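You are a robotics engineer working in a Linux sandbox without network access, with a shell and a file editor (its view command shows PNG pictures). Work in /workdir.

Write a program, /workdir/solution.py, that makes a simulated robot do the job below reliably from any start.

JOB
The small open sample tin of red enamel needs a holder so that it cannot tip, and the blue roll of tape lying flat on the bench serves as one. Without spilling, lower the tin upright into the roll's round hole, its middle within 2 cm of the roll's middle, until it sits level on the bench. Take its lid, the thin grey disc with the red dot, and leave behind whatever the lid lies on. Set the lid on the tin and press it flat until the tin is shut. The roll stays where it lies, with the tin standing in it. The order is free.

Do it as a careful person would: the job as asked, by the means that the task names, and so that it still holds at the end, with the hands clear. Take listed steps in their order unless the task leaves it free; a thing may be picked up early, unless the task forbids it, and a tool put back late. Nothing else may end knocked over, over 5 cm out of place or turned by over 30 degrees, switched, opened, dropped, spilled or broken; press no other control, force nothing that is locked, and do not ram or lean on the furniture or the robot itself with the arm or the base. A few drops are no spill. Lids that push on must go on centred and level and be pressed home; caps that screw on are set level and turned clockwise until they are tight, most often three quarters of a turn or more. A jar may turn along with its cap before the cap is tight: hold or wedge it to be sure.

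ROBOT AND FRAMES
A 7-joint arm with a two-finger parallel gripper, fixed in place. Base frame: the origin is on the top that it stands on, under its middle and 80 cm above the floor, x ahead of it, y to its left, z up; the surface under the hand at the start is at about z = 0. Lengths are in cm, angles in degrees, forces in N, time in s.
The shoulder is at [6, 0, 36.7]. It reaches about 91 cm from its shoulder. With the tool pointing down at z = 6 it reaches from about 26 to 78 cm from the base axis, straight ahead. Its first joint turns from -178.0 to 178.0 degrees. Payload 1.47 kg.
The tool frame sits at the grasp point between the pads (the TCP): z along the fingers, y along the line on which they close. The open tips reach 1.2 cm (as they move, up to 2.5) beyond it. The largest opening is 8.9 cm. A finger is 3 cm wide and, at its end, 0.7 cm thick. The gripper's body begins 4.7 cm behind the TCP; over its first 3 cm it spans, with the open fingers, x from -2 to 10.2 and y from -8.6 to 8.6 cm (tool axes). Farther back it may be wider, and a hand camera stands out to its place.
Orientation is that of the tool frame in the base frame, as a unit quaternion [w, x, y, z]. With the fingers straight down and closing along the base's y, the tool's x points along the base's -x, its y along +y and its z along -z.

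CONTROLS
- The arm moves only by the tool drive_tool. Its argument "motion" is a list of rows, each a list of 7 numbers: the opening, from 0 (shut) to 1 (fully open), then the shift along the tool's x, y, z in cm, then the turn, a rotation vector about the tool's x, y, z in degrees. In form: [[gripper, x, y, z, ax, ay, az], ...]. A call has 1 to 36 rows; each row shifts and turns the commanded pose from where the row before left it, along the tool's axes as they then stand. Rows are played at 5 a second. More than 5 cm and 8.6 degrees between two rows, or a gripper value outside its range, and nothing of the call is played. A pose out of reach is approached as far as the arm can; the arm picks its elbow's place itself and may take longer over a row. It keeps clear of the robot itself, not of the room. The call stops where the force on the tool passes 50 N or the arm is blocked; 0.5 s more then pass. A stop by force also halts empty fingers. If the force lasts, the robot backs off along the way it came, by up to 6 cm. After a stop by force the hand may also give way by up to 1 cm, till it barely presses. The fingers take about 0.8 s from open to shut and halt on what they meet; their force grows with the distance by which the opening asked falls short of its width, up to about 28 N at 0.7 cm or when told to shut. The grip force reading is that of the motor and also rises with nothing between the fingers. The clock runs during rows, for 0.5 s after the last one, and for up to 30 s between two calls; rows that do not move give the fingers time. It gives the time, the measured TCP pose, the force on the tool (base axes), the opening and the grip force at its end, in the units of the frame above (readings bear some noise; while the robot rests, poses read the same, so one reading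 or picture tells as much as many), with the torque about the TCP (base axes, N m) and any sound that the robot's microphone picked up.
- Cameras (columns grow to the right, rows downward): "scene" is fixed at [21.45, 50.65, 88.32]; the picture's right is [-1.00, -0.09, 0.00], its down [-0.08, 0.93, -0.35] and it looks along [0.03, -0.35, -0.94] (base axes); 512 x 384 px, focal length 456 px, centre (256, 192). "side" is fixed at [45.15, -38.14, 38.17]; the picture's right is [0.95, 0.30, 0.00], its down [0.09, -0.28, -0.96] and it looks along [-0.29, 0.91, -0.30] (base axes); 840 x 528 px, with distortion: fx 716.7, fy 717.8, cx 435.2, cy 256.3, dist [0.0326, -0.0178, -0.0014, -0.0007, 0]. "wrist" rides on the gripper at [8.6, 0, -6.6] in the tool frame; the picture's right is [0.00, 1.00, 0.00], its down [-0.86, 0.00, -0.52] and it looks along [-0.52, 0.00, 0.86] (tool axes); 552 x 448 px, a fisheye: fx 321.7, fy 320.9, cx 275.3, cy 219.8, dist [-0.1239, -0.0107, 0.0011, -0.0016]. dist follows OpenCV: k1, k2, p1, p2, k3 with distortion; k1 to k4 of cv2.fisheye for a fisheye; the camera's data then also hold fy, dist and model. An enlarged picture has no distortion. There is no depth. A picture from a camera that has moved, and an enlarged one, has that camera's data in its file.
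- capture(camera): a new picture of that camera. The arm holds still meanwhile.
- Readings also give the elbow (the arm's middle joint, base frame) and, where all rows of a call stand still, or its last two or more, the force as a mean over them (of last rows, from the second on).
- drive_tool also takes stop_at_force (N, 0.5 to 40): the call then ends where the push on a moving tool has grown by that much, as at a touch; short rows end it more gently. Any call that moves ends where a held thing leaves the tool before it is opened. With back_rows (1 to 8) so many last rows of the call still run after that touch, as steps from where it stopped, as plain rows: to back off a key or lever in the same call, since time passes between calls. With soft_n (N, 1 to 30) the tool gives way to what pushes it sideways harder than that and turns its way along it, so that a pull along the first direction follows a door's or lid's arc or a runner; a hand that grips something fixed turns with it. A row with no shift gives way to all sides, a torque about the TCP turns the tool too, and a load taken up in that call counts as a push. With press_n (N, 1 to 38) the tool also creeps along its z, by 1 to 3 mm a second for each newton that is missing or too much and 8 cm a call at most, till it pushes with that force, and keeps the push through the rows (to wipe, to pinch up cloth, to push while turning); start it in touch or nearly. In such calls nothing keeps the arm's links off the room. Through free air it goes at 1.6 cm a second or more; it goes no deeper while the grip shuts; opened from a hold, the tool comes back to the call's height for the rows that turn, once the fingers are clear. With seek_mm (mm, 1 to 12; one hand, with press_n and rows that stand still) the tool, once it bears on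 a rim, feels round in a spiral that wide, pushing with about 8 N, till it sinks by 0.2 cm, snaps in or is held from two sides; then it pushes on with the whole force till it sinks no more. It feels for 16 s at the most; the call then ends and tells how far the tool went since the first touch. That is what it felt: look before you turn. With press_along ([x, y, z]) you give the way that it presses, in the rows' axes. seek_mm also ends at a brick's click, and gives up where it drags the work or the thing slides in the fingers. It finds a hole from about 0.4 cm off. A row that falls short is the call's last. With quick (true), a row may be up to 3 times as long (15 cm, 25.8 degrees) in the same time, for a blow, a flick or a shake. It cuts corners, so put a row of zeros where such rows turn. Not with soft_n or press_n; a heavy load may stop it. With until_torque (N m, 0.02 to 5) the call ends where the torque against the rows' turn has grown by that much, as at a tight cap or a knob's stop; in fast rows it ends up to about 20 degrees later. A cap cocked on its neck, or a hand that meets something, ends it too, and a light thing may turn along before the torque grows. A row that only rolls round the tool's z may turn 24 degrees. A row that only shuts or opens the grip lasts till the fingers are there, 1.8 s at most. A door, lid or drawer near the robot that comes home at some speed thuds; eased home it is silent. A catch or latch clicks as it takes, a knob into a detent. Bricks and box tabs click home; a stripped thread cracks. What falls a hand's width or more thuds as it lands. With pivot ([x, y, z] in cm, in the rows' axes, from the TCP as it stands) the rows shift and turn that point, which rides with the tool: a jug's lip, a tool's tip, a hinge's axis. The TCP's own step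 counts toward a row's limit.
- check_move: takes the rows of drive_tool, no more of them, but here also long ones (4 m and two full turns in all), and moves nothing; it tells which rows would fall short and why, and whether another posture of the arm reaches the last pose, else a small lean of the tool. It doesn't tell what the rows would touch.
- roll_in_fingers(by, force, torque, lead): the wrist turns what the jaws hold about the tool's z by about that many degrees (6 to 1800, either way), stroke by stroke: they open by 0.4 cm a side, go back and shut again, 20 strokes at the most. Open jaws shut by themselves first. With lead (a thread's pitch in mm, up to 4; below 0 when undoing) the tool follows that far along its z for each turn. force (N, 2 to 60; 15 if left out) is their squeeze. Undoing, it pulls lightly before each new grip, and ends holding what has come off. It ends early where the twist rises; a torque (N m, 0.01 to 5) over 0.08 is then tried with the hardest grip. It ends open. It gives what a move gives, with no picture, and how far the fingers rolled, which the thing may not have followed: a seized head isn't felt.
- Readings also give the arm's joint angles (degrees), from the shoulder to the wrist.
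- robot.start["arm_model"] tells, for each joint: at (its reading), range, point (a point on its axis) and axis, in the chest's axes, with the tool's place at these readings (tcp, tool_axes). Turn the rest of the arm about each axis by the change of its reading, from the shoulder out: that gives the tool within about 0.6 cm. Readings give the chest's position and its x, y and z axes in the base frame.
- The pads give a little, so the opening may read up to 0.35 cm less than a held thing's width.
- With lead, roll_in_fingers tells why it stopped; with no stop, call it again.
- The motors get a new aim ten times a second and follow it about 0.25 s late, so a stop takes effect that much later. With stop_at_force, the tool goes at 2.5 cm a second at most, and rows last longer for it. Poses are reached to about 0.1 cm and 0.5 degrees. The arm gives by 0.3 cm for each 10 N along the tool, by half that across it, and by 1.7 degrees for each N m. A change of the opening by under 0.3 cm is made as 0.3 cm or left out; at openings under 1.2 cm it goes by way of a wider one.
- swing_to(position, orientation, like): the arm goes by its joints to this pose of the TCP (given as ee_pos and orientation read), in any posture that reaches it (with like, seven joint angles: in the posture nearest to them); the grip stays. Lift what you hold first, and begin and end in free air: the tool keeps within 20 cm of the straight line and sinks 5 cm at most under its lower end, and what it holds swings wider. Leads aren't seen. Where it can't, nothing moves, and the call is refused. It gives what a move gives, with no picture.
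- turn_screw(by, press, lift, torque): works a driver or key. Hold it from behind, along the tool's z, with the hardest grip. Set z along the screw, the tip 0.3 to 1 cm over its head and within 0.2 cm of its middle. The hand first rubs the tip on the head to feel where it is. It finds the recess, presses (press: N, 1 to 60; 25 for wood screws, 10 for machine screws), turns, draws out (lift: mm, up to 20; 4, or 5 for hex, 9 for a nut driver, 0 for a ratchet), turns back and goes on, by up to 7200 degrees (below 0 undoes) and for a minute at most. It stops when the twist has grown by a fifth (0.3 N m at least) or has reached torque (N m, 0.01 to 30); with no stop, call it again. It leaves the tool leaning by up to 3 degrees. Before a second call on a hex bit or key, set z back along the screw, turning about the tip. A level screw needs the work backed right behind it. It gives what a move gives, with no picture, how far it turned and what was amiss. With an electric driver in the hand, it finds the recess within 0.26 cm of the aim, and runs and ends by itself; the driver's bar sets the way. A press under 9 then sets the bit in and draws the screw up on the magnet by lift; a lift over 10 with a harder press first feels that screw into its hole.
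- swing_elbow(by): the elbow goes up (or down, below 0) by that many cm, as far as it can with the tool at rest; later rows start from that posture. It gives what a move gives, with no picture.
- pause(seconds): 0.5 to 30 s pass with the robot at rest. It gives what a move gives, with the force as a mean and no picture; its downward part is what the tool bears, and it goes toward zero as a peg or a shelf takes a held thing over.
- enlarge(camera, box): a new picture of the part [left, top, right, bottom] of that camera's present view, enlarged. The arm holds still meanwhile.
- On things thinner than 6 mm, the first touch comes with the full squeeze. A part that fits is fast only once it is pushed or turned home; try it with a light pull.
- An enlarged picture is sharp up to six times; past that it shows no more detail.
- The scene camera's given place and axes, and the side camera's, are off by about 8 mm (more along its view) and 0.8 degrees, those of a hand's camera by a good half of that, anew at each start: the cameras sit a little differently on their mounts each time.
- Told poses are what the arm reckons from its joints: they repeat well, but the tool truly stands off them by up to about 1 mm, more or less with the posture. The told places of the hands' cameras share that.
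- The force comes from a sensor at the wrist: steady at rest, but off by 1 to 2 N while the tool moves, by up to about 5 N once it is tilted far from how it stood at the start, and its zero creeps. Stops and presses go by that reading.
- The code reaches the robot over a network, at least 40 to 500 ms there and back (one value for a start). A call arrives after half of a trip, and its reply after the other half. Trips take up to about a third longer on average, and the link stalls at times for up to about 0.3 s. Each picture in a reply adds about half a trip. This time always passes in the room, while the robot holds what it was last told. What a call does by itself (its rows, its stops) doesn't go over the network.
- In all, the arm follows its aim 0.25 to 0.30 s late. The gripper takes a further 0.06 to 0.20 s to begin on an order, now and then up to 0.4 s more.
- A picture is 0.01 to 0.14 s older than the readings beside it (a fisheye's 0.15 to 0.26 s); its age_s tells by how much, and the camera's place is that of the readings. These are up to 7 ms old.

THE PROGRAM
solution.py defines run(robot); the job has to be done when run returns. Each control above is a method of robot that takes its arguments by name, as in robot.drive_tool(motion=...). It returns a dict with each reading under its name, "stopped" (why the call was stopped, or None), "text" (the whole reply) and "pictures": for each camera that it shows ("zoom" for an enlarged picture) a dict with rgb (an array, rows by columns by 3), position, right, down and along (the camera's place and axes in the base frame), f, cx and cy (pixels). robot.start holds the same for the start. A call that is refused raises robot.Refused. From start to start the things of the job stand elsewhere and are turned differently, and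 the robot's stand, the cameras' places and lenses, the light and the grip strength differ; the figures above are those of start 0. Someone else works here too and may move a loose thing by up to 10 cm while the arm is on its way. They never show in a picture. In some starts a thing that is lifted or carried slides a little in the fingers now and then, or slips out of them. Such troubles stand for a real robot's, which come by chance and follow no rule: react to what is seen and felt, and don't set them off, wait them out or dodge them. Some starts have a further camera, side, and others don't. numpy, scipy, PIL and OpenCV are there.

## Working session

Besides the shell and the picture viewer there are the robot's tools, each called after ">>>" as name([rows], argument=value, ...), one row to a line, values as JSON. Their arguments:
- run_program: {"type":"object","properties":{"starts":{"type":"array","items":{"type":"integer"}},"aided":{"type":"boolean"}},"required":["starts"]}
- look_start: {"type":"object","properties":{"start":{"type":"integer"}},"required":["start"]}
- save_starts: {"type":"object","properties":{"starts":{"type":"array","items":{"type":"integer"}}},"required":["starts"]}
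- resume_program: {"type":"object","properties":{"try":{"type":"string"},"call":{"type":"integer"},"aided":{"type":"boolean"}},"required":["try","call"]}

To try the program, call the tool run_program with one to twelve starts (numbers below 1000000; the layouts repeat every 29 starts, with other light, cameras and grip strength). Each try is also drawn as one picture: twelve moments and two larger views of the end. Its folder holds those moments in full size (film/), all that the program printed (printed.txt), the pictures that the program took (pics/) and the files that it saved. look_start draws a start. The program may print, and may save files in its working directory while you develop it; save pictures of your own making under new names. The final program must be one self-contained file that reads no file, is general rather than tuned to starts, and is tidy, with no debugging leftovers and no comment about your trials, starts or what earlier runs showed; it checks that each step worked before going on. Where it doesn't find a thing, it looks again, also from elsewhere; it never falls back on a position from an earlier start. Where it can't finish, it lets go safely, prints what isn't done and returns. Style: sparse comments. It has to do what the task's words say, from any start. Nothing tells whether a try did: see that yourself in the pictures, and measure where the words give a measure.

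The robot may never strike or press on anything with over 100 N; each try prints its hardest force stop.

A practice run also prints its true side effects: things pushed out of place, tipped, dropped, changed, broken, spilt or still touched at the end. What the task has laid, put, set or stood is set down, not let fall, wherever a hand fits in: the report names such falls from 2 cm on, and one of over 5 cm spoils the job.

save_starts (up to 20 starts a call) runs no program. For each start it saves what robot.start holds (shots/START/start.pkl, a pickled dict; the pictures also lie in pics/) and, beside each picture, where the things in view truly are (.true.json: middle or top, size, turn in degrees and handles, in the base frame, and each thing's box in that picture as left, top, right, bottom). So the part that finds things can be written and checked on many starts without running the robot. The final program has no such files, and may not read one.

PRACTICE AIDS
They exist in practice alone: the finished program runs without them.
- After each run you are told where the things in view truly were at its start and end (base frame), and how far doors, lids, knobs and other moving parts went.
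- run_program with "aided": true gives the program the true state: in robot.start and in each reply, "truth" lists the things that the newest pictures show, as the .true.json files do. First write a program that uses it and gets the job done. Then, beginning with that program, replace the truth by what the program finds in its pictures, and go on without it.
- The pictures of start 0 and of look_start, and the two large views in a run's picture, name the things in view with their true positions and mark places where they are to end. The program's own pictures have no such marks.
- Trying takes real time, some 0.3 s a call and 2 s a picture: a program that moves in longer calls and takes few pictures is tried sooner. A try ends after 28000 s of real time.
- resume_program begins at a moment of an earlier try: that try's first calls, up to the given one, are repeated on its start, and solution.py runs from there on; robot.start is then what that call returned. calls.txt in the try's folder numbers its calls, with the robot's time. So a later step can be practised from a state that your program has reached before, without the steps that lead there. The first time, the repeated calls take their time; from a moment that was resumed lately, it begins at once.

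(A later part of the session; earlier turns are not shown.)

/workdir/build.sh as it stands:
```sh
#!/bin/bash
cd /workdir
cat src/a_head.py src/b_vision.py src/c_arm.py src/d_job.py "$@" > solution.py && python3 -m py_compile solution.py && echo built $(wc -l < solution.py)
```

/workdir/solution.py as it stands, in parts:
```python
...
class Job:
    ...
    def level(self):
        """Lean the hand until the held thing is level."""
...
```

```bash
cd /workdir; grep -nE "TRUE|>>|stopped" runs/020_start145/trace.txt | cut -c1-170 | sed -n 12,175p
```

```text
32:   >> look_closer ([22.575 48.058  6.431] [0. 0. 1.]) 
40:      TRUE lid ([22.6, 48.0, 6.4], 0)
42:   >> measure lid C([22.64 48.    6.49] n[0.017 0.012] 180) 
43:   >> in_hand C([22.64 48.    6.49] n[0.017 0.012] 180) [-0.036  0.046  1.303]
45:      TRUE lid ([22.6, 48.0, 7.2], 0)
47:      TRUE lid ([22.6, 48.1, 10.9], 0)
48:31 move<hold_at<aim_at_tin<seat_lid 51.0 [30.09, 25.71, 12.34] F [0.5, -0.2, -0.1] w 6.63 0.1 stopped in row 14: the held thing left the tool; t  | [0.02, 0.09, 0.01] 
49:      TRUE lid ([29.0, 29.0, 0.2], 0)
56:   >> follow lid True 
58:   >> measure lid C([28.9  28.99  0.35] n[ 0.011 -0.006] 180) 
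61:   >> measure lid C([29.   28.95  0.34] n[0.017 0.003] 180) 
62:   >> look_closer ([28.977 28.962  0.352] [0. 0. 1.]) 
67:45 move<take_lid 71.9 [29.02, 28.9, 1.71] F [0.3, 0.3, 0.4] w 7.56 0.1 stopped in row 15: the force on the tool changed b  | [-0.01, 0.04, 0.01] [51.6, 28.8, -0.2, 146
72:      TRUE lid ([29.1, 29.0, 0.2], 1)
74:   >> measure lid C([29.12 28.92  0.33] n[0.009 0.011] 180) 
75:   >> in_hand C([29.12 28.92  0.33] n[0.009 0.011] 180) [0.096 0.068 1.617]
77:      TRUE lid ([29.1, 28.9, 1.0], 1)
78:52 move<rise<hold_at<aim_at_tin<seat_lid 81.2 [28.95, 28.82, 11.46] F [0.1, 0.2, -0.8] w 6.6 0.1 stopped in row 11: the held thing left the tool; t  | [-0.04, 0.02, 0.
79:      TRUE lid ([29.6, 28.6, 0.2], 0)
86:   >> follow lid True 
88:   >> measure lid C([29.49 28.66  0.39] n[ 0.009 -0.009] 180) 
91:   >> measure lid C([29.56 28.61  0.32] n[0.017 0.003] 180) 
92:   >> look_closer ([29.533 28.614  0.292] [0. 0. 1.]) 
99:68 move<take_lid 104.9 [29.52, 28.59, 1.71] F [0.1, -0.3, 0.3] w 7.6 0.6 stopped in row 15: the force on the tool changed b  | [0.01, 0.03, 0.04] [49.6, 28.9, 0.4, 146
105:   >> measure lid C([29.61 28.59  0.3 ] n[0.015 0.007] 180) 
106:   >> in_hand C([29.61 28.59  0.3 ] n[0.015 0.007] 180) [0.045 0.055 1.594]
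108:      TRUE lid ([29.6, 28.6, 1.0], 0)
110:      TRUE lid ([29.6, 28.6, 10.9], 0)
112:      TRUE lid ([33.9, 14.3, 10.8], 0)
114:   >> follow tin True 
116:   >> measure tin C([38.58 17.68  6.75] n[0. 0.] 180) 
118:      TRUE lid ([38.2, 17.6, 9.5], 0)
120:   >> measure tin C([38.64 17.66  6.75] n[0. 0.] 48) 
121:   >> aim_at_tin [38.614 17.673  6.75 ] 
123:      TRUE lid ([37.9, 19.1, 9.5], 0)
125:      TRUE lid ([37.9, 19.1, 7.3], 0)
135:   >> follow lid True 
137:   >> measure lid C([37.87 19.11  7.49] n[ 0.016 -0.004] 180) 
139:   >> measure lid C([37.86 19.11  7.46] n[ 0.015 -0.005] 180) 
145:99 move<touch_lid<centre_lid 145.2 [37.84, 19.06, 9.91] F [0.0, -0.2, 0.3] w 0.0 16.7 stopped in row 8: the force on the tool changed by  | [0.03, 0.0, 0.02] [35.7, 1
147:      TRUE lid ([38.0, 19.1, 7.3], 0)
149:      TRUE small enamel tin ([38.9, 17.4, 3.6], 0)
150:      TRUE lid ([38.6, 17.8, 7.3], 1)
152:      TRUE lid ([38.6, 17.8, 7.3], 0)
155:   >> measure lid C([38.59 17.78  7.42] n[0.022 0.003] 180) 
160:109 move<touch_lid<press_lid 161.1 [38.57, 17.79, 9.92] F [0.0, -0.4, -0.3] w 0.0 17.4 stopped in row 8: the force on the tool changed by  | [0.05, 0.02, 0.02] [33.5,
162:      TRUE lid ([38.7, 17.9, 7.3], 1)
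166:      TRUE lid ([38.7, 17.9, 7.2], 2)
169:      TRUE small enamel tin ([38.9, 17.4, 3.5], 0)
170:      TRUE lid ([38.7, 18.0, 7.2], 2)
172:      TRUE small enamel tin ([38.9, 17.3, 3.6], 0)
173:      TRUE lid ([38.6, 17.8, 7.3], 0)
179:   >> follow lid True 
181:   >> measure lid C([38.52 17.79  7.53] n[ 0.02  -0.005] 180) 
183:   >> measure lid C([38.52 17.8   7.52] n[ 0.017 -0.005] 180) 
187:127 move<touch_lid<press_lid 182.2 [38.49, 17.82, 9.9] F [0.3, -0.6, 0.6] w 0.0 16.6 stopped in row 9: the force on the tool changed by  | [0.06, 0.05, 0.01] [32.4, 1
189:      TRUE lid ([38.7, 17.9, 7.3], 0)
191:      TRUE lid ([38.7, 17.8, 7.3], 1)
194:      TRUE lid ([38.7, 17.9, 7.2], 2)
197:      TRUE small enamel tin ([38.9, 17.3, 3.5], 0)
200:      TRUE small enamel tin ([39.0, 17.3, 3.5], 0)
202:      TRUE small enamel tin ([38.8, 17.2, 3.6], 0)
203:      TRUE lid ([38.5, 17.7, 7.3], 0)
209:   >> follow lid True 
211:   >> measure lid C([38.46 17.75  7.52] n[ 0.019 -0.004] 180) 
213:   >> measure lid C([38.45 17.75  7.47] n[ 0.018 -0.005] 180) 
217:147 move<touch_lid<press_lid 205.3 [38.37, 17.79, 9.89] F [0.3, -0.5, 0.1] w 0.0 17.1 stopped in row 8: the force on the tool changed by  | [0.05, 0.06, 0.03] [31.4, 
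219:      TRUE small enamel tin ([38.8, 17.2, 3.6], 1)
220:      TRUE lid ([38.6, 17.8, 7.3], 1)
222:      TRUE small enamel tin ([38.8, 17.2, 3.6], 0)
226:      TRUE small enamel tin ([38.9, 17.2, 3.6], 0)
227:      TRUE lid ([38.6, 17.8, 7.2], 2)
229:      TRUE small enamel tin ([38.9, 17.2, 3.5], 0)
232:      TRUE small enamel tin ([38.8, 17.1, 3.6], 0)
233:      TRUE lid ([38.4, 17.7, 7.3], 0)
239:   >> follow lid True 
241:   >> measure lid C([38.39 17.68  7.52] n[ 0.019 -0.004] 180) 
243:   >> measure lid C([38.39 17.69  7.49] n[ 0.018 -0.005] 180) 
248:167 move<touch_lid<centre_lid 228.4 [38.38, 17.71, 9.89] F [0.8, 0.1, 0.8] w 0.0 17.1 stopped in row 8: the force on the tool changed by  | [0.02, 0.07, 0.02] [30.3, 
249:      TRUE small enamel tin ([38.7, 17.0, 3.6], 0)
252:      TRUE small enamel tin ([38.8, 17.0, 3.6], 0)
253:      TRUE lid ([38.6, 17.7, 7.3], 1)
255:      TRUE lid ([38.6, 17.7, 7.3], 0)
258:   >> measure lid C([38.59 17.62  7.4 ] n[0.022 0.002] 180) 
263:177 move<touch_lid<press_lid 244.6 [38.64, 17.67, 9.89] F [0.2, -0.3, 0.7] w 0.0 17.0 stopped in row 8: the force on the tool changed by  | [0.05, 0.02, 0.04] [29.8, 
264:      TRUE lid ([38.7, 17.7, 7.3], 0)
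266:      TRUE lid ([38.7, 17.7, 7.3], 1)
269:      TRUE lid ([38.8, 17.8, 7.3], 1)
271:      TRUE lid ([38.8, 17.8, 7.2], 2)
273:      TRUE small enamel tin ([38.8, 17.1, 3.6], 0)
275:      TRUE lid ([38.9, 17.8, 7.2], 2)
278:      TRUE small enamel tin ([38.9, 17.1, 3.6], 0)
279:      TRUE lid ([38.9, 17.9, 7.2], 2)
281:      TRUE small enamel tin ([38.6, 16.9, 3.6], 0)
282:      TRUE lid ([38.5, 17.6, 7.3], 0)
288:   >> follow roll True 
290:   >> measure roll C([42.45 35.8   2.53] n[0. 0.] 180) 
294:   >> follow lid True 
296:   >> measure lid C([38.45 17.61  7.51] n[ 0.019 -0.004] 180) 
299:   >> measure lid C([38.41 17.5   7.43] n[ 0.01  -0.004] 180) 
300:   >> look_closer ([38.404 17.525  7.408] [0. 0. 1.]) 
306:      TRUE small enamel tin ([38.7, 17.2, 3.6], 1)
307:      TRUE lid ([38.5, 17.8, 7.3], 1)
309:      TRUE small enamel tin ([38.8, 17.4, 3.6], 0)
310:      TRUE lid ([38.4, 17.4, 7.3], 0)
312:   >> measure lid C([38.32 17.28  7.39] n[ 0.013 -0.011] 180) 
313:   >> in_hand C([38.32 17.28  7.39] n[ 0.013 -0.011] 180) [-0.055  0.268 -1.921]
315:      TRUE small enamel tin ([38.8, 17.5, 7.2], 0)
316:      TRUE lid ([38.4, 17.4, 10.9], 0)
318:   >> measure lid C([38.36 17.28 11.  ] n[ 0.013 -0.013] 180) 
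319:   >> in_hand C([38.36 17.28 11.  ] n[ 0.    -0.002] 180) [-0.026  0.268 -1.929]
321:      TRUE small enamel tin ([40.6, 26.1, 7.2], 1)
322:      TRUE lid ([40.3, 26.1, 10.9], 1)
324:      TRUE lid ([40.3, 26.0, 10.9], 1)
325:   >> measure lid C([40.21 25.87 10.96] n[ 0.014 -0.011] 180) 
326:   >> in_hand C([40.21 25.87 10.96] n[0.001 0.   ] 180) [-0.031  0.286 -1.904]
328:      TRUE small enamel tin ([42.8, 36.0, 7.1], 1)
329:      TRUE lid ([42.4, 36.0, 10.9], 1)
331:      TRUE small enamel tin ([42.8, 36.1, 7.1], 1)
332:   >> measure roll C([42.47 35.75  2.53] n[0. 0.] 90) 
333:   >> aim_at_roll [42.472 35.754  2.53 ] 
335:      TRUE small enamel tin ([42.8, 36.1, 7.2], 1)
336:   >> measure lid C([42.35 35.88 10.97] n[ 0.014 -0.009] 180) 
337:   >> in_hand C([42.35 35.88 10.97] n[0.001 0.002] 180) [-0.028  0.236 -1.957]
339:      TRUE small enamel tin ([42.8, 36.0, 6.5], 1)
340:      TRUE lid ([42.5, 36.0, 10.2], 1)
343:      TRUE small enamel tin ([42.9, 35.9, 6.5], 1)
344:      TRUE lid ([42.5, 35.9, 10.2], 1)
345:216 move<set_down<lower_tin 296.6 [42.58, 35.95, 7.98] F [0.1, -0.3, -2.5] w 7.19 22.7 stopped in row 6: the force on the tool changed by  | [0.0, 0.04, 0.02] [43.1, 
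346:      TRUE small enamel tin ([42.9, 35.9, 6.1], 1)
347:      TRUE lid ([42.5, 35.9, 9.8], 1)
349:   >> measure lid C([42.46 35.74  9.88] n[ 0.013 -0.008] 180) 
350:   >> in_hand C([42.46 35.74  9.88] n[0.    0.003] 180) [-0.085  0.226 -1.901]
352:      TRUE small enamel tin ([42.9, 35.9, 7.1], 0)
353:      TRUE lid ([42.5, 35.9, 10.8], 0)
354:   >> set_down False 
356:   >> measure lid C([42.46 35.74 10.93] n[ 0.013 -0.009] 180) 
357:   >> in_hand C([42.46 35.74 10.93] n[-0.     0.002] 180) [-0.071  0.231 -1.957]
359:      TRUE small enamel tin ([42.8, 36.0, 7.1], 0)
360:      TRUE lid ([42.5, 36.0, 10.8], 0)
362:   >> measure roll C([42.47 35.7   2.53] n[0. 0.] 89) 
363:   >> aim_at_roll [42.465 35.702  2.53 ] 
365:   >> measure lid C([42.43 35.81 10.92] n[ 0.013 -0.009] 180) 
366:   >> in_hand C([42.43 35.81 10.92] n[0.    0.001] 180) [-0.034  0.255 -1.909]
368:      TRUE small enamel tin ([42.8, 36.0, 6.6], 0)
369:      TRUE lid ([42.4, 36.0, 10.3], 0)
371:      TRUE small enamel tin ([42.8, 35.9, 6.5], 0)
372:      TRUE lid ([42.4, 35.9, 10.2], 0)
374:      TRUE small enamel tin ([42.9, 35.9, 6.5], 0)
375:      TRUE lid ([42.5, 35.9, 10.3], 0)
376:226 move<set_down<lower_tin 305.1 [42.56, 35.95, 7.96] F [0.2, 0.0, -2.0] w 7.19 23.0 stopped in row 5: the force on the tool changed by  | [0.01, 0.0, 0.02] [43.1, 3
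377:      TRUE small enamel tin ([42.9, 35.9, 6.1], 0)
378:      TRUE lid ([42.5, 35.9, 9.8], 0)
380:   >> measure lid C([42.44 35.73  9.89] n[ 0.011 -0.009] 180) 
381:   >> in_hand C([42.44 35.73  9.89] n[-0.002  0.001] 180) [-0.076  0.239 -1.926]
383:      TRUE small enamel tin ([42.9, 35.9, 7.1], 0)
384:      TRUE lid ([42.5, 35.9, 10.9], 0)
385:   >> set_down False 
387:   >> measure lid C([42.47 35.72 10.94] n[ 0.011 -0.009] 180) 
388:   >> in_hand C([42.47 35.72 10.94] n[-0.002  0.002] 180) [-0.036  0.255 -1.922]
390:      TRUE small enamel tin ([42.8, 36.0, 7.2], 0)
391:      TRUE lid ([42.4, 36.0, 10.9], 0)
393:   >> measure roll C([42.48 35.7   2.53] n[0. 0.] 90) 
394:   >> aim_at_roll [42.483 35.699  2.53 ] 
```

```bash
cd /workdir; for s in 145 146 150 151 152 155; do echo == $s; grep -nE -A2 "shove<centre_lid" runs/020_start$s/trace.txt | cut -c1-130 | grep -vE "^--"; done
```

```text
== 145
146:100 shove<centre_lid 146.0 [37.86, 19.09, 9.9] F [0.4, -0.3, 2.2] w 0.0 17.1   | [0.07, 0.09, 0.03] [35.7, 11.5, -4.3, 149.4, 
147-      TRUE lid ([38.0, 19.1, 7.3], 0)
148:101 shove<centre_lid 148.6 [38.56, 17.72, 9.91] F [0.0, 0.6, 2.5] w 0.0 16.5   | [0.1, 0.14, 0.0] [33.8, 11.4, -4.7, 149.5, 3.
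149-      TRUE small enamel tin ([38.9, 17.4, 3.6], 0)
150-      TRUE lid ([38.6, 17.8, 7.3], 1)
250:168 shove<centre_lid 229.3 [38.39, 17.7, 9.87] F [0.0, -0.5, 3.1] w 0.0 16.8   | [0.01, 0.14, 0.02] [30.3, 11.2, -1.5, 149.8, 
251:169 shove<centre_lid 232.0 [38.56, 17.67, 9.87] F [-0.9, 0.4, 2.9] w 0.0 17.0   | [-0.04, 0.13, 0.02] [30.1, 11.4, -1.4, 149.4
252-      TRUE small enamel tin ([38.8, 17.0, 3.6], 0)
253-      TRUE lid ([38.6, 17.7, 7.3], 1)
== 146
79:52 shove<centre_lid 77.7 [31.59, 31.17, 9.87] F [-0.5, -0.4, 2.8] w 0.0 16.7   | [-0.04, 0.02, 0.0] [37.9, 15.9, 11.5, 142.8, -
80:53 shove<centre_lid 80.4 [31.92, 30.76, 9.88] F [-0.6, 1.2, 2.9] w 0.0 17.2   | [-0.01, 0.02, 0.0] [37.2, 15.7, 11.5, 143.1, -8
81-      TRUE lid ([31.9, 30.7, 7.3], 0)
82-54 move<centre_lid 82.9 [31.82, 30.69, 13.25] F [0.2, 0.3, -0.1] w 0.0 19.1   | [-0.03, 0.02, 0.0] [35.8, 9.5, 13.5, 143.4, -4.
== 150
79:51 shove<centre_lid 88.0 [45.25, 32.75, 9.85] F [-0.8, -0.5, 2.5] w 0.0 22.1   | [-0.03, -0.01, 0.0] [46.6, 29.7, -6.8, 118.8, 
80:52 shove<centre_lid 90.9 [47.33, 32.2, 9.83] F [-1.4, 0.0, 3.0] w 0.0 21.9   | [0.0, 0.03, -0.01] [44.6, 31.4, -6.7, 115.7, 6.7
81-      TRUE lid ([47.1, 32.4, 7.3], 0)
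82-53 move<centre_lid 93.5 [47.35, 32.21, 13.22] F [-0.1, 0.1, -0.1] w 0.0 22.7   | [-0.02, -0.02, 0.0] [44.9, 27.0, -7.3, 115.9, 
90:60 shove<centre_lid 104.9 [47.14, 32.29, 9.84] F [-0.7, -0.5, 2.6] w 0.0 21.8   | [0.0, -0.01, 0.0] [44.4, 31.2, -6.3, 116.0, 6
91:61 shove<centre_lid 107.8 [47.22, 32.27, 9.87] F [-1.3, 0.1, 3.1] w 0.0 21.5   | [-0.03, 0.01, 0.0] [44.3, 31.4, -6.3, 115.8, 6
92-      TRUE lid ([47.2, 32.4, 7.3], 0)
93-62 move<centre_lid 110.5 [47.29, 32.21, 13.23] F [0.1, 0.0, -0.2] w 0.0 20.1   | [0.0, 0.01, 0.0] [44.5, 27.0, -6.8, 115.9, 5.3
== 151
85:55 shove<centre_lid 95.3 [68.51, 13.1, 9.84] F [-0.5, -0.6, 2.1] w 0.0 14.4   | [0.09, 0.04, -0.01] [0.9, 50.7, 14.6, 82.2, -14
86:56 shove<centre_lid 98.1 [69.1, 12.6, 9.84] F [-0.7, 0.8, 2.9] w 0.0 14.1   | [0.12, 0.07, -0.01] [0.6, 51.6, 14.5, 80.5, -14.7
87-      TRUE small enamel tin ([69.1, 12.6, 3.6], 0)
88-      TRUE lid ([69.0, 12.8, 7.3], 0)
== 152
84:55 shove<centre_lid 82.5 [65.55, -23.96, 9.83] F [0.5, 0.2, 1.8] w 0.0 22.0   | [0.03, -0.05, 0.0] [-17.5, 50.3, -5.9, 81.4, 6.
85:56 shove<centre_lid 85.2 [64.22, -24.03, 9.86] F [1.0, 0.5, 2.3] w 0.0 22.4   | [0.04, -0.03, -0.01] [-17.7, 48.0, -6.0, 85.6, 
86-      TRUE lid ([64.3, -23.9, 7.3], 0)
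87-57 move<centre_lid 87.6 [64.2, -24.03, 13.23] F [-0.1, -0.1, 0.1] w 0.0 21.6   | [0.02, -0.02, -0.01] [-17.5, 44.5, -6.4, 85.7,
== 155
83:55 shove<centre_lid 82.8 [59.52, 10.36, 9.88] F [-0.8, -0.3, 2.2] w 0.0 20.3   | [0.01, 0.02, 0.0] [23.5, 35.0, -13.1, 110.3, 1
84:56 shove<centre_lid 85.4 [59.7, 10.41, 9.89] F [-1.8, -0.5, 3.5] w 0.0 19.8   | [-0.03, 0.05, 0.01] [23.4, 35.3, -13.1, 109.7, 
85-      TRUE lid ([59.6, 10.3, 7.3], 0)
86-57 move<centre_lid 87.8 [59.78, 10.44, 13.29] F [-0.1, 0.0, -0.1] w 0.0 21.5   | [-0.01, -0.01, -0.01] [24.1, 31.2, -14.0, 109.
```

```bash
cd /workdir; ./build.sh; grep -nE '"""|#' solution.py | cut -c1-150; python3 -m pyflakes solution.py 2>&1 | head; awk 'length>118' solution.py | wc -l
```

```text
built 970
1:"""Shut the enamel tin with its lid, then stand it in the roll of tape.
4:"""
16:# Each thing is measured by one coloured circle: the lid's dot, the tin's mouth, the roll's core.
26:    """The job cannot go on."""
30:    """The present step has to be begun anew."""
34:    """The held thing has left the fingers."""
69:# ---------------------------------------------------------------- vision
75:    """A picture with its camera; fix is the mount's error (shift, turn in degrees) in camera axes."""
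102:        """The image's values where the points appear; NaN outside the picture."""
107:        """Lines of sight of an enlarged (undistorted) picture."""
116:        """Soft masks of red, blue and grey; tint also finds a red that glare has washed out."""
125:# Rings of (colour, inner radius, outer radius, weight) as seen from above, and the least score.
132:# The blend of R, G and B that falls outward at a circle's edge, a mask to check it by, and its least fall.
137:    """Where a thing's pattern matches best at height z within span of near, or None."""
155:    """Pixels of a thing's colour edge that runs within band of a circle."""
178:    """The level circle of the tin or the roll near guess; least is the share that must be seen."""
199:    """Middle and normal of the circle with this outline; of the two answers, the one nearer to axis."""
214:    """The dot's circle from a rough pose, or None unless most of its edge agrees."""
227:    """Place and normal of the lid's dot, at most deep from guess. Its true size gives its distance."""
243:    """The hand camera's fix that makes several views of one circle agree, and the worst misfit."""
254:    """The middle of a level dot from two views."""
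263:# ---------------------------------------------------------------- arm
272:# Outline of the open hand from above (toward the camera, across); its body rides higher than its fingers.
278:    """Tool axes with the camera toward heading and the fingers leaning that way."""
283:    """Moves the tool by position, heading and lean, and keeps track of the commanded pose."""
331:        """The point nearest to p, on its bearing, that the tool reaches at this lean."""
339:        """The least lean with which all points are reached."""
355:        """Play rows at the present opening; returns why they were stopped, or None."""
359:            # A slipped tin may still lean between the fingers, so they shut once more.
378:        """Go straight to a pose. With touch (N) the move ends at contact; tells whether it did."""
409:        """Go by the joints to a pose, into the posture with the elbow up and the forearm untwisted."""
419:        """A short move in contact, where the tool stays behind its command."""
427:        """Go to a near point and take out what the joints' friction leaves over."""
440:        """Go to a pose without sinking on the way, and round the arm's own stand."""
451:        """Rise and turn the hand camera outward."""
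461:# ---------------------------------------------------------------- eyes
464:    """Finds and measures the things, and remembers where they were last seen."""
493:        """Rough place of a thing in a whole picture, or None."""
503:        """Look near where a thing was, without moving; tells whether it was seen."""
512:        """A thing's circle from an enlarged hand picture, or None."""
518:        """Where a thing is; if that is not known, look for it from more and more places."""
537:        """Go over a thing, following it if it has moved, and measure it."""
556:        """Find how the hand camera really sits, from views all round the tin or the roll."""
574:# ---------------------------------------------------------------- job
587:    # ---- holding
590:        """The heading nearest to a line (or to straight out) at which the hand clears the others."""
604:        """Whether a tin at this place keeps off the other things."""
608:        """Measure the dot again from the present pose; returns its middle and the lid's axis."""
617:        """Shut the fingers on the lid or the tin and note how it sits in them."""
632:        """Note the held thing's pose; returns its foot, the point under its base as low as its lowest edge."""
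643:        """Measure the dot of the lid, loose or on its tin, in the fingers."""
657:        """Lean the hand until the held thing is level."""
669:        """Bring the held thing's foot to a point, rising first; tells whether a touch ended the move."""
675:        """Lower the held thing on to place from clear above it; tells whether it got there."""
689:        """Set down what the fingers hold, here if there is room or else where it stood; open and rise."""
703:    # ---- the lid
714:        # The lowest corners of the pads pass the lid's middle by depth.
741:        """Bring the lid over the tin; returns the middle of the tin's mouth, or None."""
751:            # Whatever lies behind the held lid is hidden from the hand camera.
761:        # The more the hand leans, the more of the mouth the lid hides.
779:        """Lay the shut fingers on the lid's middle; returns the force that was read before the touch."""
794:        """Check how the lid lies on the tin; if it is off-centre, draw it to the middle under a light finger."""
840:    # ---- the tin
859:        """Carry the tin slowly, just above the roll's height; tells whether it touched nothing."""
871:        """Bring the tin over the roll; returns the middle of the roll's core, or None."""
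875:        # With a finger ahead of it and one behind, the tin cannot tip off the roll's rim.
877:        # A tin that slid down on the way would push the roll, so it is measured again short of it.
906:        """Check whether the tin stands in the roll; if not, put it there."""
924:    # ---- the whole
python3.13: No module named pyflakes
0
```

```bash
cd /workdir; python3 - <<'E'
import glob
drop=['"""Lines of sight of an enlarged (undistorted) picture."""','"""The middle of a level dot from two views."""',
'"""The least lean with which all points are reached."""','"""Rise and turn the hand camera outward."""',
'"""Rough place of a thing in a whole picture, or None."""','"""A thing\'s circle from an enlarged hand picture, or None."""',
'"""Whether a tin at this place keeps off the other things."""','"""Shut the fingers on the lid or the tin and note how it sits in them."""',
'"""Lean the hand until the held thing is level."""','"""The image\'s values where the points appear; NaN outside the picture."""',
'"""Go over a thing, following it if it has moved, and measure it."""','"""Where a thing is; if that is not known, look for it from more and more places."""',
'"""The dot\'s circle from a rough pose, or None unless most of its edge agrees."""',
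'"""Measure the dot again from the present pose; returns its middle and the lid\'s axis."""']
for p in glob.glob('src/*.py'):
    L=open(p).read().split('\n')
    open(p,'w').write('\n'.join(l for l in L if l.strip() not in drop))
E
./build.sh; python3 - <<'E'
import ast,re
src=open('/workdir/solution.py').read()
t=ast.parse(src)
names=[n.name for n in ast.walk(t) if isinstance(n,(ast.FunctionDef,ast.ClassDef))]+[x.id for n in t.body if isinstance(n,ast.Assign) for x in n.targets]
print([n for n in names if len(re.findall(r'\b'+n+r'\b',src))<2])
for f in ast.walk(t):
    if isinstance(f,ast.FunctionDef):
        st={n.id for n in ast.walk(f) if isinstance(n,ast.Name) and isinstance(n.ctx,ast.Store)}|{a.arg for a in f.args.args}
        ld={n.id for n in ast.walk(f) if isinstance(n,ast.Name) and isinstance(n.ctx,ast.Load)}
        if st-ld-{'_','self'}: print(f.name,st-ld)
E
cp -r src old/src_v7; md5sum solution.py
```

```text
built 956
['run']
33bd926c278e254ed660bce433551576  solution.py
```

>>> run_program(starts=[203,204,205,206,207,208,209,210,211,212,213,214])

```text
start 203: the program ran to its end; ended at 148 s after 92 calls; force stops 0; side effects: none; picture: runs/021_start203/film.png
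truly, at the start (base frame, cm): small enamel tin middle [38.7, 17.7, 3.6], turned 118.0 degrees; paint bench middle [28.3, -14.1, -40.0], turned 135.0 degrees; lid middle [22.6, 48.1, 6.4], turned 135.0 degrees; dial middle [22.6, 48.1, 4.8], turned to 0.0 degrees (shut 0.0, open 355.0); kitchen timer middle [22.6, 48.1, 1.7], turned 135.0 degrees; bare batten middle [-8.6, 47.9, 0.9], turned -137.0 degrees; pencilled batten middle [-14.3, 55.0, 0.9], turned -133.0 degrees; masking tape middle [42.6, 35.8, 1.3], turned 135.0 degrees; paint brush middle [-21.4, 60.7, 0.8], turned -132.0 degrees
truly, at the end (base frame, cm): small enamel tin middle [42.5, 35.9, 3.6], turned 119.0 degrees; paint bench middle [28.3, -14.1, -40.0], turned 135.0 degrees; lid middle [42.5, 35.9, 7.3], turned 92.0 degrees; masking tape middle [42.6, 35.8, 1.3], turned 135.0 degrees; dial middle [22.6, 48.1, 4.8], turned to 0.0 degrees (shut 0.0, open 355.0); kitchen timer middle [22.6, 48.1, 1.7], turned 135.0 degrees
truly, parts that move: dial turns from 0 (shut) to 355 (open) degrees: 0 at the start, 0 to 0 on the way, 0 at the end
Done: the tin is shut and stands in the roll.

start 204: the program ran to its end; ended at 150 s after 95 calls; force stops 0; side effects: none; picture: runs/021_start204/film.png
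truly, at the start (base frame, cm): small enamel tin middle [31.8, 30.7, 3.6], turned 33.0 degrees; paint bench middle [28.3, -14.1, -40.0], turned 135.0 degrees; lid middle [22.6, 48.1, 6.4], turned 135.0 degrees; dial middle [22.6, 48.1, 4.8], turned to 0.0 degrees (shut 0.0, open 355.0); kitchen timer middle [22.6, 48.1, 1.7], turned 135.0 degrees; masking tape middle [50.7, 34.0, 1.3], turned 135.0 degrees
truly, at the end (base frame, cm): small enamel tin middle [50.7, 33.9, 3.6], turned 35.0 degrees; paint bench middle [28.3, -14.1, -40.0], turned 135.0 degrees; lid middle [50.7, 33.9, 7.3], turned 116.0 degrees; masking tape middle [50.7, 34.0, 1.3], turned 135.0 degrees; dial middle [22.6, 48.1, 4.8], turned to 0.1 degrees (shut 0.0, open 355.0); kitchen timer middle [22.6, 48.1, 1.7], turned 135.0 degrees
truly, parts that move: dial turns from 0 (shut) to 355 (open) degrees: 0 at the start, 0 to 0.1 on the way, 0.1 at the end
Done: the tin is shut and stands in the roll.

start 205: the program ran to its end; ended at 148 s after 99 calls; force stops 0; side effects: none; picture: runs/021_start205/film.png
truly, at the start (base frame, cm): small enamel tin middle [67.7, 12.6, 3.6], turned 42.0 degrees; paint bench middle [28.3, -14.1, -40.0], turned 135.0 degrees; masking tape middle [37.2, 24.7, 1.3], turned 135.0 degrees; spray cup middle [34.5, -12.3, 6.0], turned 135.0 degrees; water bottle cap middle [47.6, -22.2, 0.6], turned 135.0 degrees
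truly, at the end (base frame, cm): small enamel tin middle [37.3, 24.6, 3.6], turned 44.0 degrees; paint bench middle [28.3, -14.1, -40.0], turned 135.0 degrees; lid middle [37.3, 24.6, 7.3], turned 77.0 degrees; masking tape middle [37.2, 24.7, 1.3], turned 135.0 degrees; dial middle [22.6, 48.1, 4.8], turned to 0.0 degrees (shut 0.0, open 355.0); kitchen timer middle [22.6, 48.1, 1.7], turned 135.0 degrees; spray cup middle [34.5, -12.3, 6.0], turned 135.0 degrees
truly, parts that move: dial turns from 0 (shut) to 355 (open) degrees: 0 at the start, 0 to 0 on the way, 0 at the end
Done: the tin is shut and stands in the roll.

start 206: the program ran to its end; ended at 153 s after 92 calls; force stops 0; side effects: none; picture: runs/021_start206/film.png
truly, at the start (base frame, cm): small enamel tin middle [62.9, 13.3, 3.6], turned -143.0 degrees; paint bench middle [28.3, -14.1, -40.0], turned 135.0 degrees; lid middle [22.6, 48.1, 6.4], turned 135.0 degrees; dial middle [22.6, 48.1, 4.8], turned to 0.0 degrees (shut 0.0, open 355.0); kitchen timer middle [22.6, 48.1, 1.7], turned 135.0 degrees; masking tape middle [43.5, 22.4, 1.3], turned 135.0 degrees
truly, at the end (base frame, cm): small enamel tin middle [43.4, 22.3, 3.6], turned -141.0 degrees; paint bench middle [28.3, -14.1, -40.0], turned 135.0 degrees; lid middle [43.4, 22.3, 7.3], turned 79.0 degrees; masking tape middle [43.5, 22.4, 1.3], turned 135.0 degrees; dial middle [22.6, 48.1, 4.8], turned to 0.0 degrees (shut 0.0, open 355.0); spray cup middle [34.5, -12.3, 6.0], turned 135.0 degrees; kitchen timer middle [22.6, 48.1, 1.7], turned 135.0 degrees
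truly, parts that move: dial turns from 0 (shut) to 355 (open) degrees: 0 at the start, 0 to 0 on the way, 0 at the end
Done: the tin is shut and stands in the roll.

start 207: the program ran to its end; ended at 134 s after 89 calls; force stops 0; side effects: none; picture: runs/021_start207/film.png
truly, at the start (base frame, cm): small enamel tin middle [42.6, 25.3, 3.6], turned -96.0 degrees; paint bench middle [28.3, -14.1, -40.0], turned 135.0 degrees; lid middle [22.6, 48.1, 6.4], turned 135.0 degrees; masking tape middle [25.9, 32.3, 1.3], turned 135.0 degrees; dial middle [22.6, 48.1, 4.8], turned to 0.0 degrees (shut 0.0, open 355.0); kitchen timer middle [22.6, 48.1, 1.7], turned 135.0 degrees
truly, at the end (base frame, cm): small enamel tin middle [25.9, 32.2, 3.6], turned -97.0 degrees; paint bench middle [28.3, -14.1, -40.0], turned 135.0 degrees; lid middle [25.9, 32.2, 7.3], turned 97.0 degrees; masking tape middle [25.9, 32.3, 1.3], turned 135.0 degrees; dial middle [22.6, 48.1, 4.8], turned to 0.0 degrees (shut 0.0, open 355.0); kitchen timer middle [22.6, 48.1, 1.7], turned 135.0 degrees; bare batten middle [-10.2, 46.4, 0.9], turned -137.0 degrees; spray cup middle [34.5, -12.3, 6.0], turned 135.0 degrees
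truly, parts that move: dial turns from 0 (shut) to 355 (open) degrees: 0 at the start, 0 to 0 on the way, 0 at the end
Done: the tin is shut and stands in the roll.

start 208: the program ran to its end; ended at 135 s after 97 calls; force stops 0; side effects: none; picture: runs/021_start208/film.png
truly, at the start (base frame, cm): small enamel tin middle [47.4, 32.2, 3.6], turned 166.0 degrees; paint bench middle [28.3, -21.2, -40.0], turned 135.0 degrees; masking tape middle [31.9, 24.3, 1.3], turned 135.0 degrees; spray cup middle [34.5, -19.4, 6.0], turned 135.0 degrees
truly, at the end (base frame, cm): small enamel tin middle [32.0, 24.1, 3.6], turned 167.0 degrees; paint bench middle [28.3, -21.2, -40.0], turned 135.0 degrees; lid middle [32.0, 24.1, 7.3], turned 106.0 degrees; masking tape middle [31.9, 24.3, 1.3], turned 135.0 degrees; dial middle [22.6, 41.0, 4.8], turned to 0.0 degrees (shut 0.0, open 355.0); kitchen timer middle [22.6, 41.0, 1.7], turned 135.0 degrees; spray cup middle [34.5, -19.4, 6.0], turned 135.0 degrees
truly, parts that move: dial turns from 0 (shut) to 355 (open) degrees: 0 at the start, 0 to 0 on the way, 0 at the end
Done: the tin is shut and stands in the roll.

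start 209: the program ran to its end; ended at 164 s after 96 calls; force stops 0; side effects: none; picture: runs/021_start209/film.png
truly, at the start (base frame, cm): small enamel tin middle [69.1, 12.7, 3.6], turned 30.0 degrees; paint bench middle [28.3, -14.1, -40.0], turned 135.0 degrees; lid middle [22.6, 48.1, 6.4], turned 135.0 degrees; dial middle [22.6, 48.1, 4.8], turned to 0.0 degrees (shut 0.0, open 355.0); masking tape middle [31.6, 40.5, 1.3], turned 135.0 degrees; kitchen timer middle [22.6, 48.1, 1.7], turned 135.0 degrees
truly, at the end (base frame, cm): small enamel tin middle [31.5, 40.5, 3.6], turned 31.0 degrees; paint bench middle [28.3, -14.1, -40.0], turned 135.0 degrees; lid middle [31.5, 40.5, 7.3], turned 76.0 degrees; masking tape middle [31.6, 40.5, 1.3], turned 135.0 degrees; dial middle [22.6, 48.1, 4.8], turned to 0.0 degrees (shut 0.0, open 355.0); kitchen timer middle [22.6, 48.1, 1.7], turned 135.0 degrees; bare batten middle [-9.1, 47.4, 0.9], turned -137.0 degrees
truly, parts that move: dial turns from 0 (shut) to 355 (open) degrees: 0 at the start, 0 to 0 on the way, 0 at the end
Done: the tin is shut and stands in the roll.

start 210: the program ran to its end; ended at 195 s after 118 calls; force stops 0; side effects: none; picture: runs/021_start210/film.png
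truly, at the start (base frame, cm): small enamel tin middle [64.2, -24.0, 3.6], turned -101.0 degrees; paint bench middle [35.0, 15.0, -40.0], turned 0.0 degrees; spray cup middle [31.9, 9.3, 6.0], turned 0.0 degrees
truly, at the end (base frame, cm): small enamel tin middle [81.6, -14.2, 3.6], turned -82.0 degrees; paint bench middle [35.0, 15.0, -40.0], turned 0.0 degrees; lid middle [81.6, -14.3, 7.4], turned 14.0 degrees; masking tape middle [81.6, -14.2, 1.3], turned 0.0 degrees; dial middle [83.0, -25.0, 4.8], turned to 0.0 degrees (shut 0.0, open 355.0); kitchen timer middle [83.0, -25.0, 1.7], turned 0.0 degrees; bare batten middle [105.0, 1.3, 0.9], turned 88.0 degrees; pencilled batten middle [114.0, 0.3, 0.9], turned 92.0 degrees
truly, parts that move: dial turns from 0 (shut) to 355 (open) degrees: 0 at the start, 0 to 0 on the way, 0 at the end
Beginning the step again: the tin has slid to the fingertips.
Done: the tin is shut and stands in the roll.

start 211: the program ran to its end; ended at 163 s after 97 calls; force stops 0; side effects: none; picture: runs/021_start211/film.png
truly, at the start (base frame, cm): small enamel tin middle [71.3, 12.3, 3.6], turned -158.0 degrees; paint bench middle [28.3, -14.1, -40.0], turned 135.0 degrees; masking tape middle [44.0, 24.9, 1.3], turned 135.0 degrees; lid middle [22.6, 48.1, 6.4], turned 135.0 degrees; dial middle [22.6, 48.1, 4.8], turned to 0.0 degrees (shut 0.0, open 355.0)
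truly, at the end (base frame, cm): small enamel tin middle [44.0, 24.8, 3.6], turned -160.0 degrees; paint bench middle [28.3, -14.1, -40.0], turned 135.0 degrees; lid middle [44.0, 24.8, 7.3], turned 74.0 degrees; masking tape middle [44.0, 24.9, 1.3], turned 135.0 degrees; dial middle [22.6, 48.1, 4.8], turned to 0.0 degrees (shut 0.0, open 355.0); kitchen timer middle [22.6, 48.1, 1.7], turned 135.0 degrees; spray cup middle [34.5, -12.3, 6.0], turned 135.0 degrees
truly, parts that move: dial turns from 0 (shut) to 355 (open) degrees: 0 at the start, 0 to 0 on the way, 0 at the end
Done: the tin is shut and stands in the roll.

start 212: the program ran to its end; ended at 159 s after 91 calls; force stops 0; side effects: none; picture: runs/021_start212/film.png
truly, at the start (base frame, cm): small enamel tin middle [44.2, 4.9, 3.6], turned -41.0 degrees; paint bench middle [24.7, -17.7, -40.0], turned 135.0 degrees; lid middle [19.1, 44.5, 6.4], turned 135.0 degrees; dial middle [19.1, 44.5, 4.8], turned to 0.0 degrees (shut 0.0, open 355.0); kitchen timer middle [19.1, 44.5, 1.7], turned 135.0 degrees
truly, at the end (base frame, cm): small enamel tin middle [24.2, 54.2, 3.6], turned -40.0 degrees; paint bench middle [24.7, -17.7, -40.0], turned 135.0 degrees; lid middle [24.2, 54.2, 7.3], turned 66.0 degrees; dial middle [19.1, 44.5, 4.8], turned to 0.0 degrees (shut 0.0, open 355.0); masking tape middle [24.3, 54.2, 1.3], turned 135.0 degrees; kitchen timer middle [19.1, 44.5, 1.7], turned 135.0 degrees; bare batten middle [-12.7, 43.8, 0.9], turned -137.0 degrees; pencilled batten middle [-18.4, 50.9, 0.9], turned -133.0 degrees
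truly, parts that move: dial turns from 0 (shut) to 355 (open) degrees: 0 at the start, 0 to 0 on the way, 0 at the end
Done: the tin is shut and stands in the roll.

start 213: the program ran to its end; ended at 154 s after 94 calls; force stops 0; side effects: none; picture: runs/021_start213/film.png
truly, at the start (base frame, cm): small enamel tin middle [59.8, 10.3, 3.6], turned 77.0 degrees; paint bench middle [31.8, -17.7, -40.0], turned 135.0 degrees; masking tape middle [41.8, 17.2, 1.3], turned 135.0 degrees; lid middle [26.2, 44.5, 6.4], turned 135.0 degrees; dial middle [26.2, 44.5, 4.8], turned to 0.0 degrees (shut 0.0, open 355.0); kitchen timer middle [26.2, 44.5, 1.7], turned 135.0 degrees
truly, at the end (base frame, cm): small enamel tin middle [41.8, 17.1, 3.6], turned 76.0 degrees; paint bench middle [31.8, -17.7, -40.0], turned 135.0 degrees; lid middle [41.8, 17.1, 7.3], turned 80.0 degrees; masking tape middle [41.8, 17.2, 1.3], turned 135.0 degrees; spray cup middle [38.0, -15.9, 6.0], turned 135.0 degrees; dial middle [26.2, 44.5, 4.8], turned to 0.0 degrees (shut 0.0, open 355.0); kitchen timer middle [26.2, 44.5, 1.7], turned 135.0 degrees
truly, parts that move: dial turns from 0 (shut) to 355 (open) degrees: 0 at the start, 0 to 0 on the way, 0 at the end
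Done: the tin is shut and stands in the roll.

start 214: the program ran to its end; ended at 137 s after 96 calls; force stops 0; side effects: none; picture: runs/021_start214/film.png
truly, at the start (base frame, cm): small enamel tin middle [51.7, 19.6, 3.6], turned 61.0 degrees; paint bench middle [28.3, -14.1, -40.0], turned 135.0 degrees; spray cup middle [34.5, -12.3, 6.0], turned 135.0 degrees; water bottle cap middle [47.6, -22.2, 0.6], turned 135.0 degrees; paint can key middle [45.0, -35.7, 0.3], turned 174.0 degrees; dust sheet middle [19.4, -23.0, 0.0], its own corners [[91.6, -38.5, 0.0], [3.9, 49.1, 0.0], [-52.7, -7.4, 0.0], [35.0, -95.1, 0.0]], 100% lying open; stir stick middle [38.8, -40.8, 0.2], turned 125.0 degrees
truly, at the end (base frame, cm): small enamel tin middle [38.0, 33.2, 3.6], turned 64.0 degrees; paint bench middle [28.3, -14.1, -40.0], turned 135.0 degrees; lid middle [38.0, 33.2, 7.3], turned 84.0 degrees; masking tape middle [38.1, 33.2, 1.3], turned 135.0 degrees; dial middle [22.6, 48.1, 4.8], turned to 0.0 degrees (shut 0.0, open 355.0); kitchen timer middle [22.6, 48.1, 1.7], turned 135.0 degrees; spray cup middle [34.5, -12.3, 6.0], turned 135.0 degrees
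truly, parts that move: dial turns from 0 (shut) to 355 (open) degrees: 0 at the start, 0 to 0 on the way, 0 at the end
Done: the tin is shut and stands in the roll.
```

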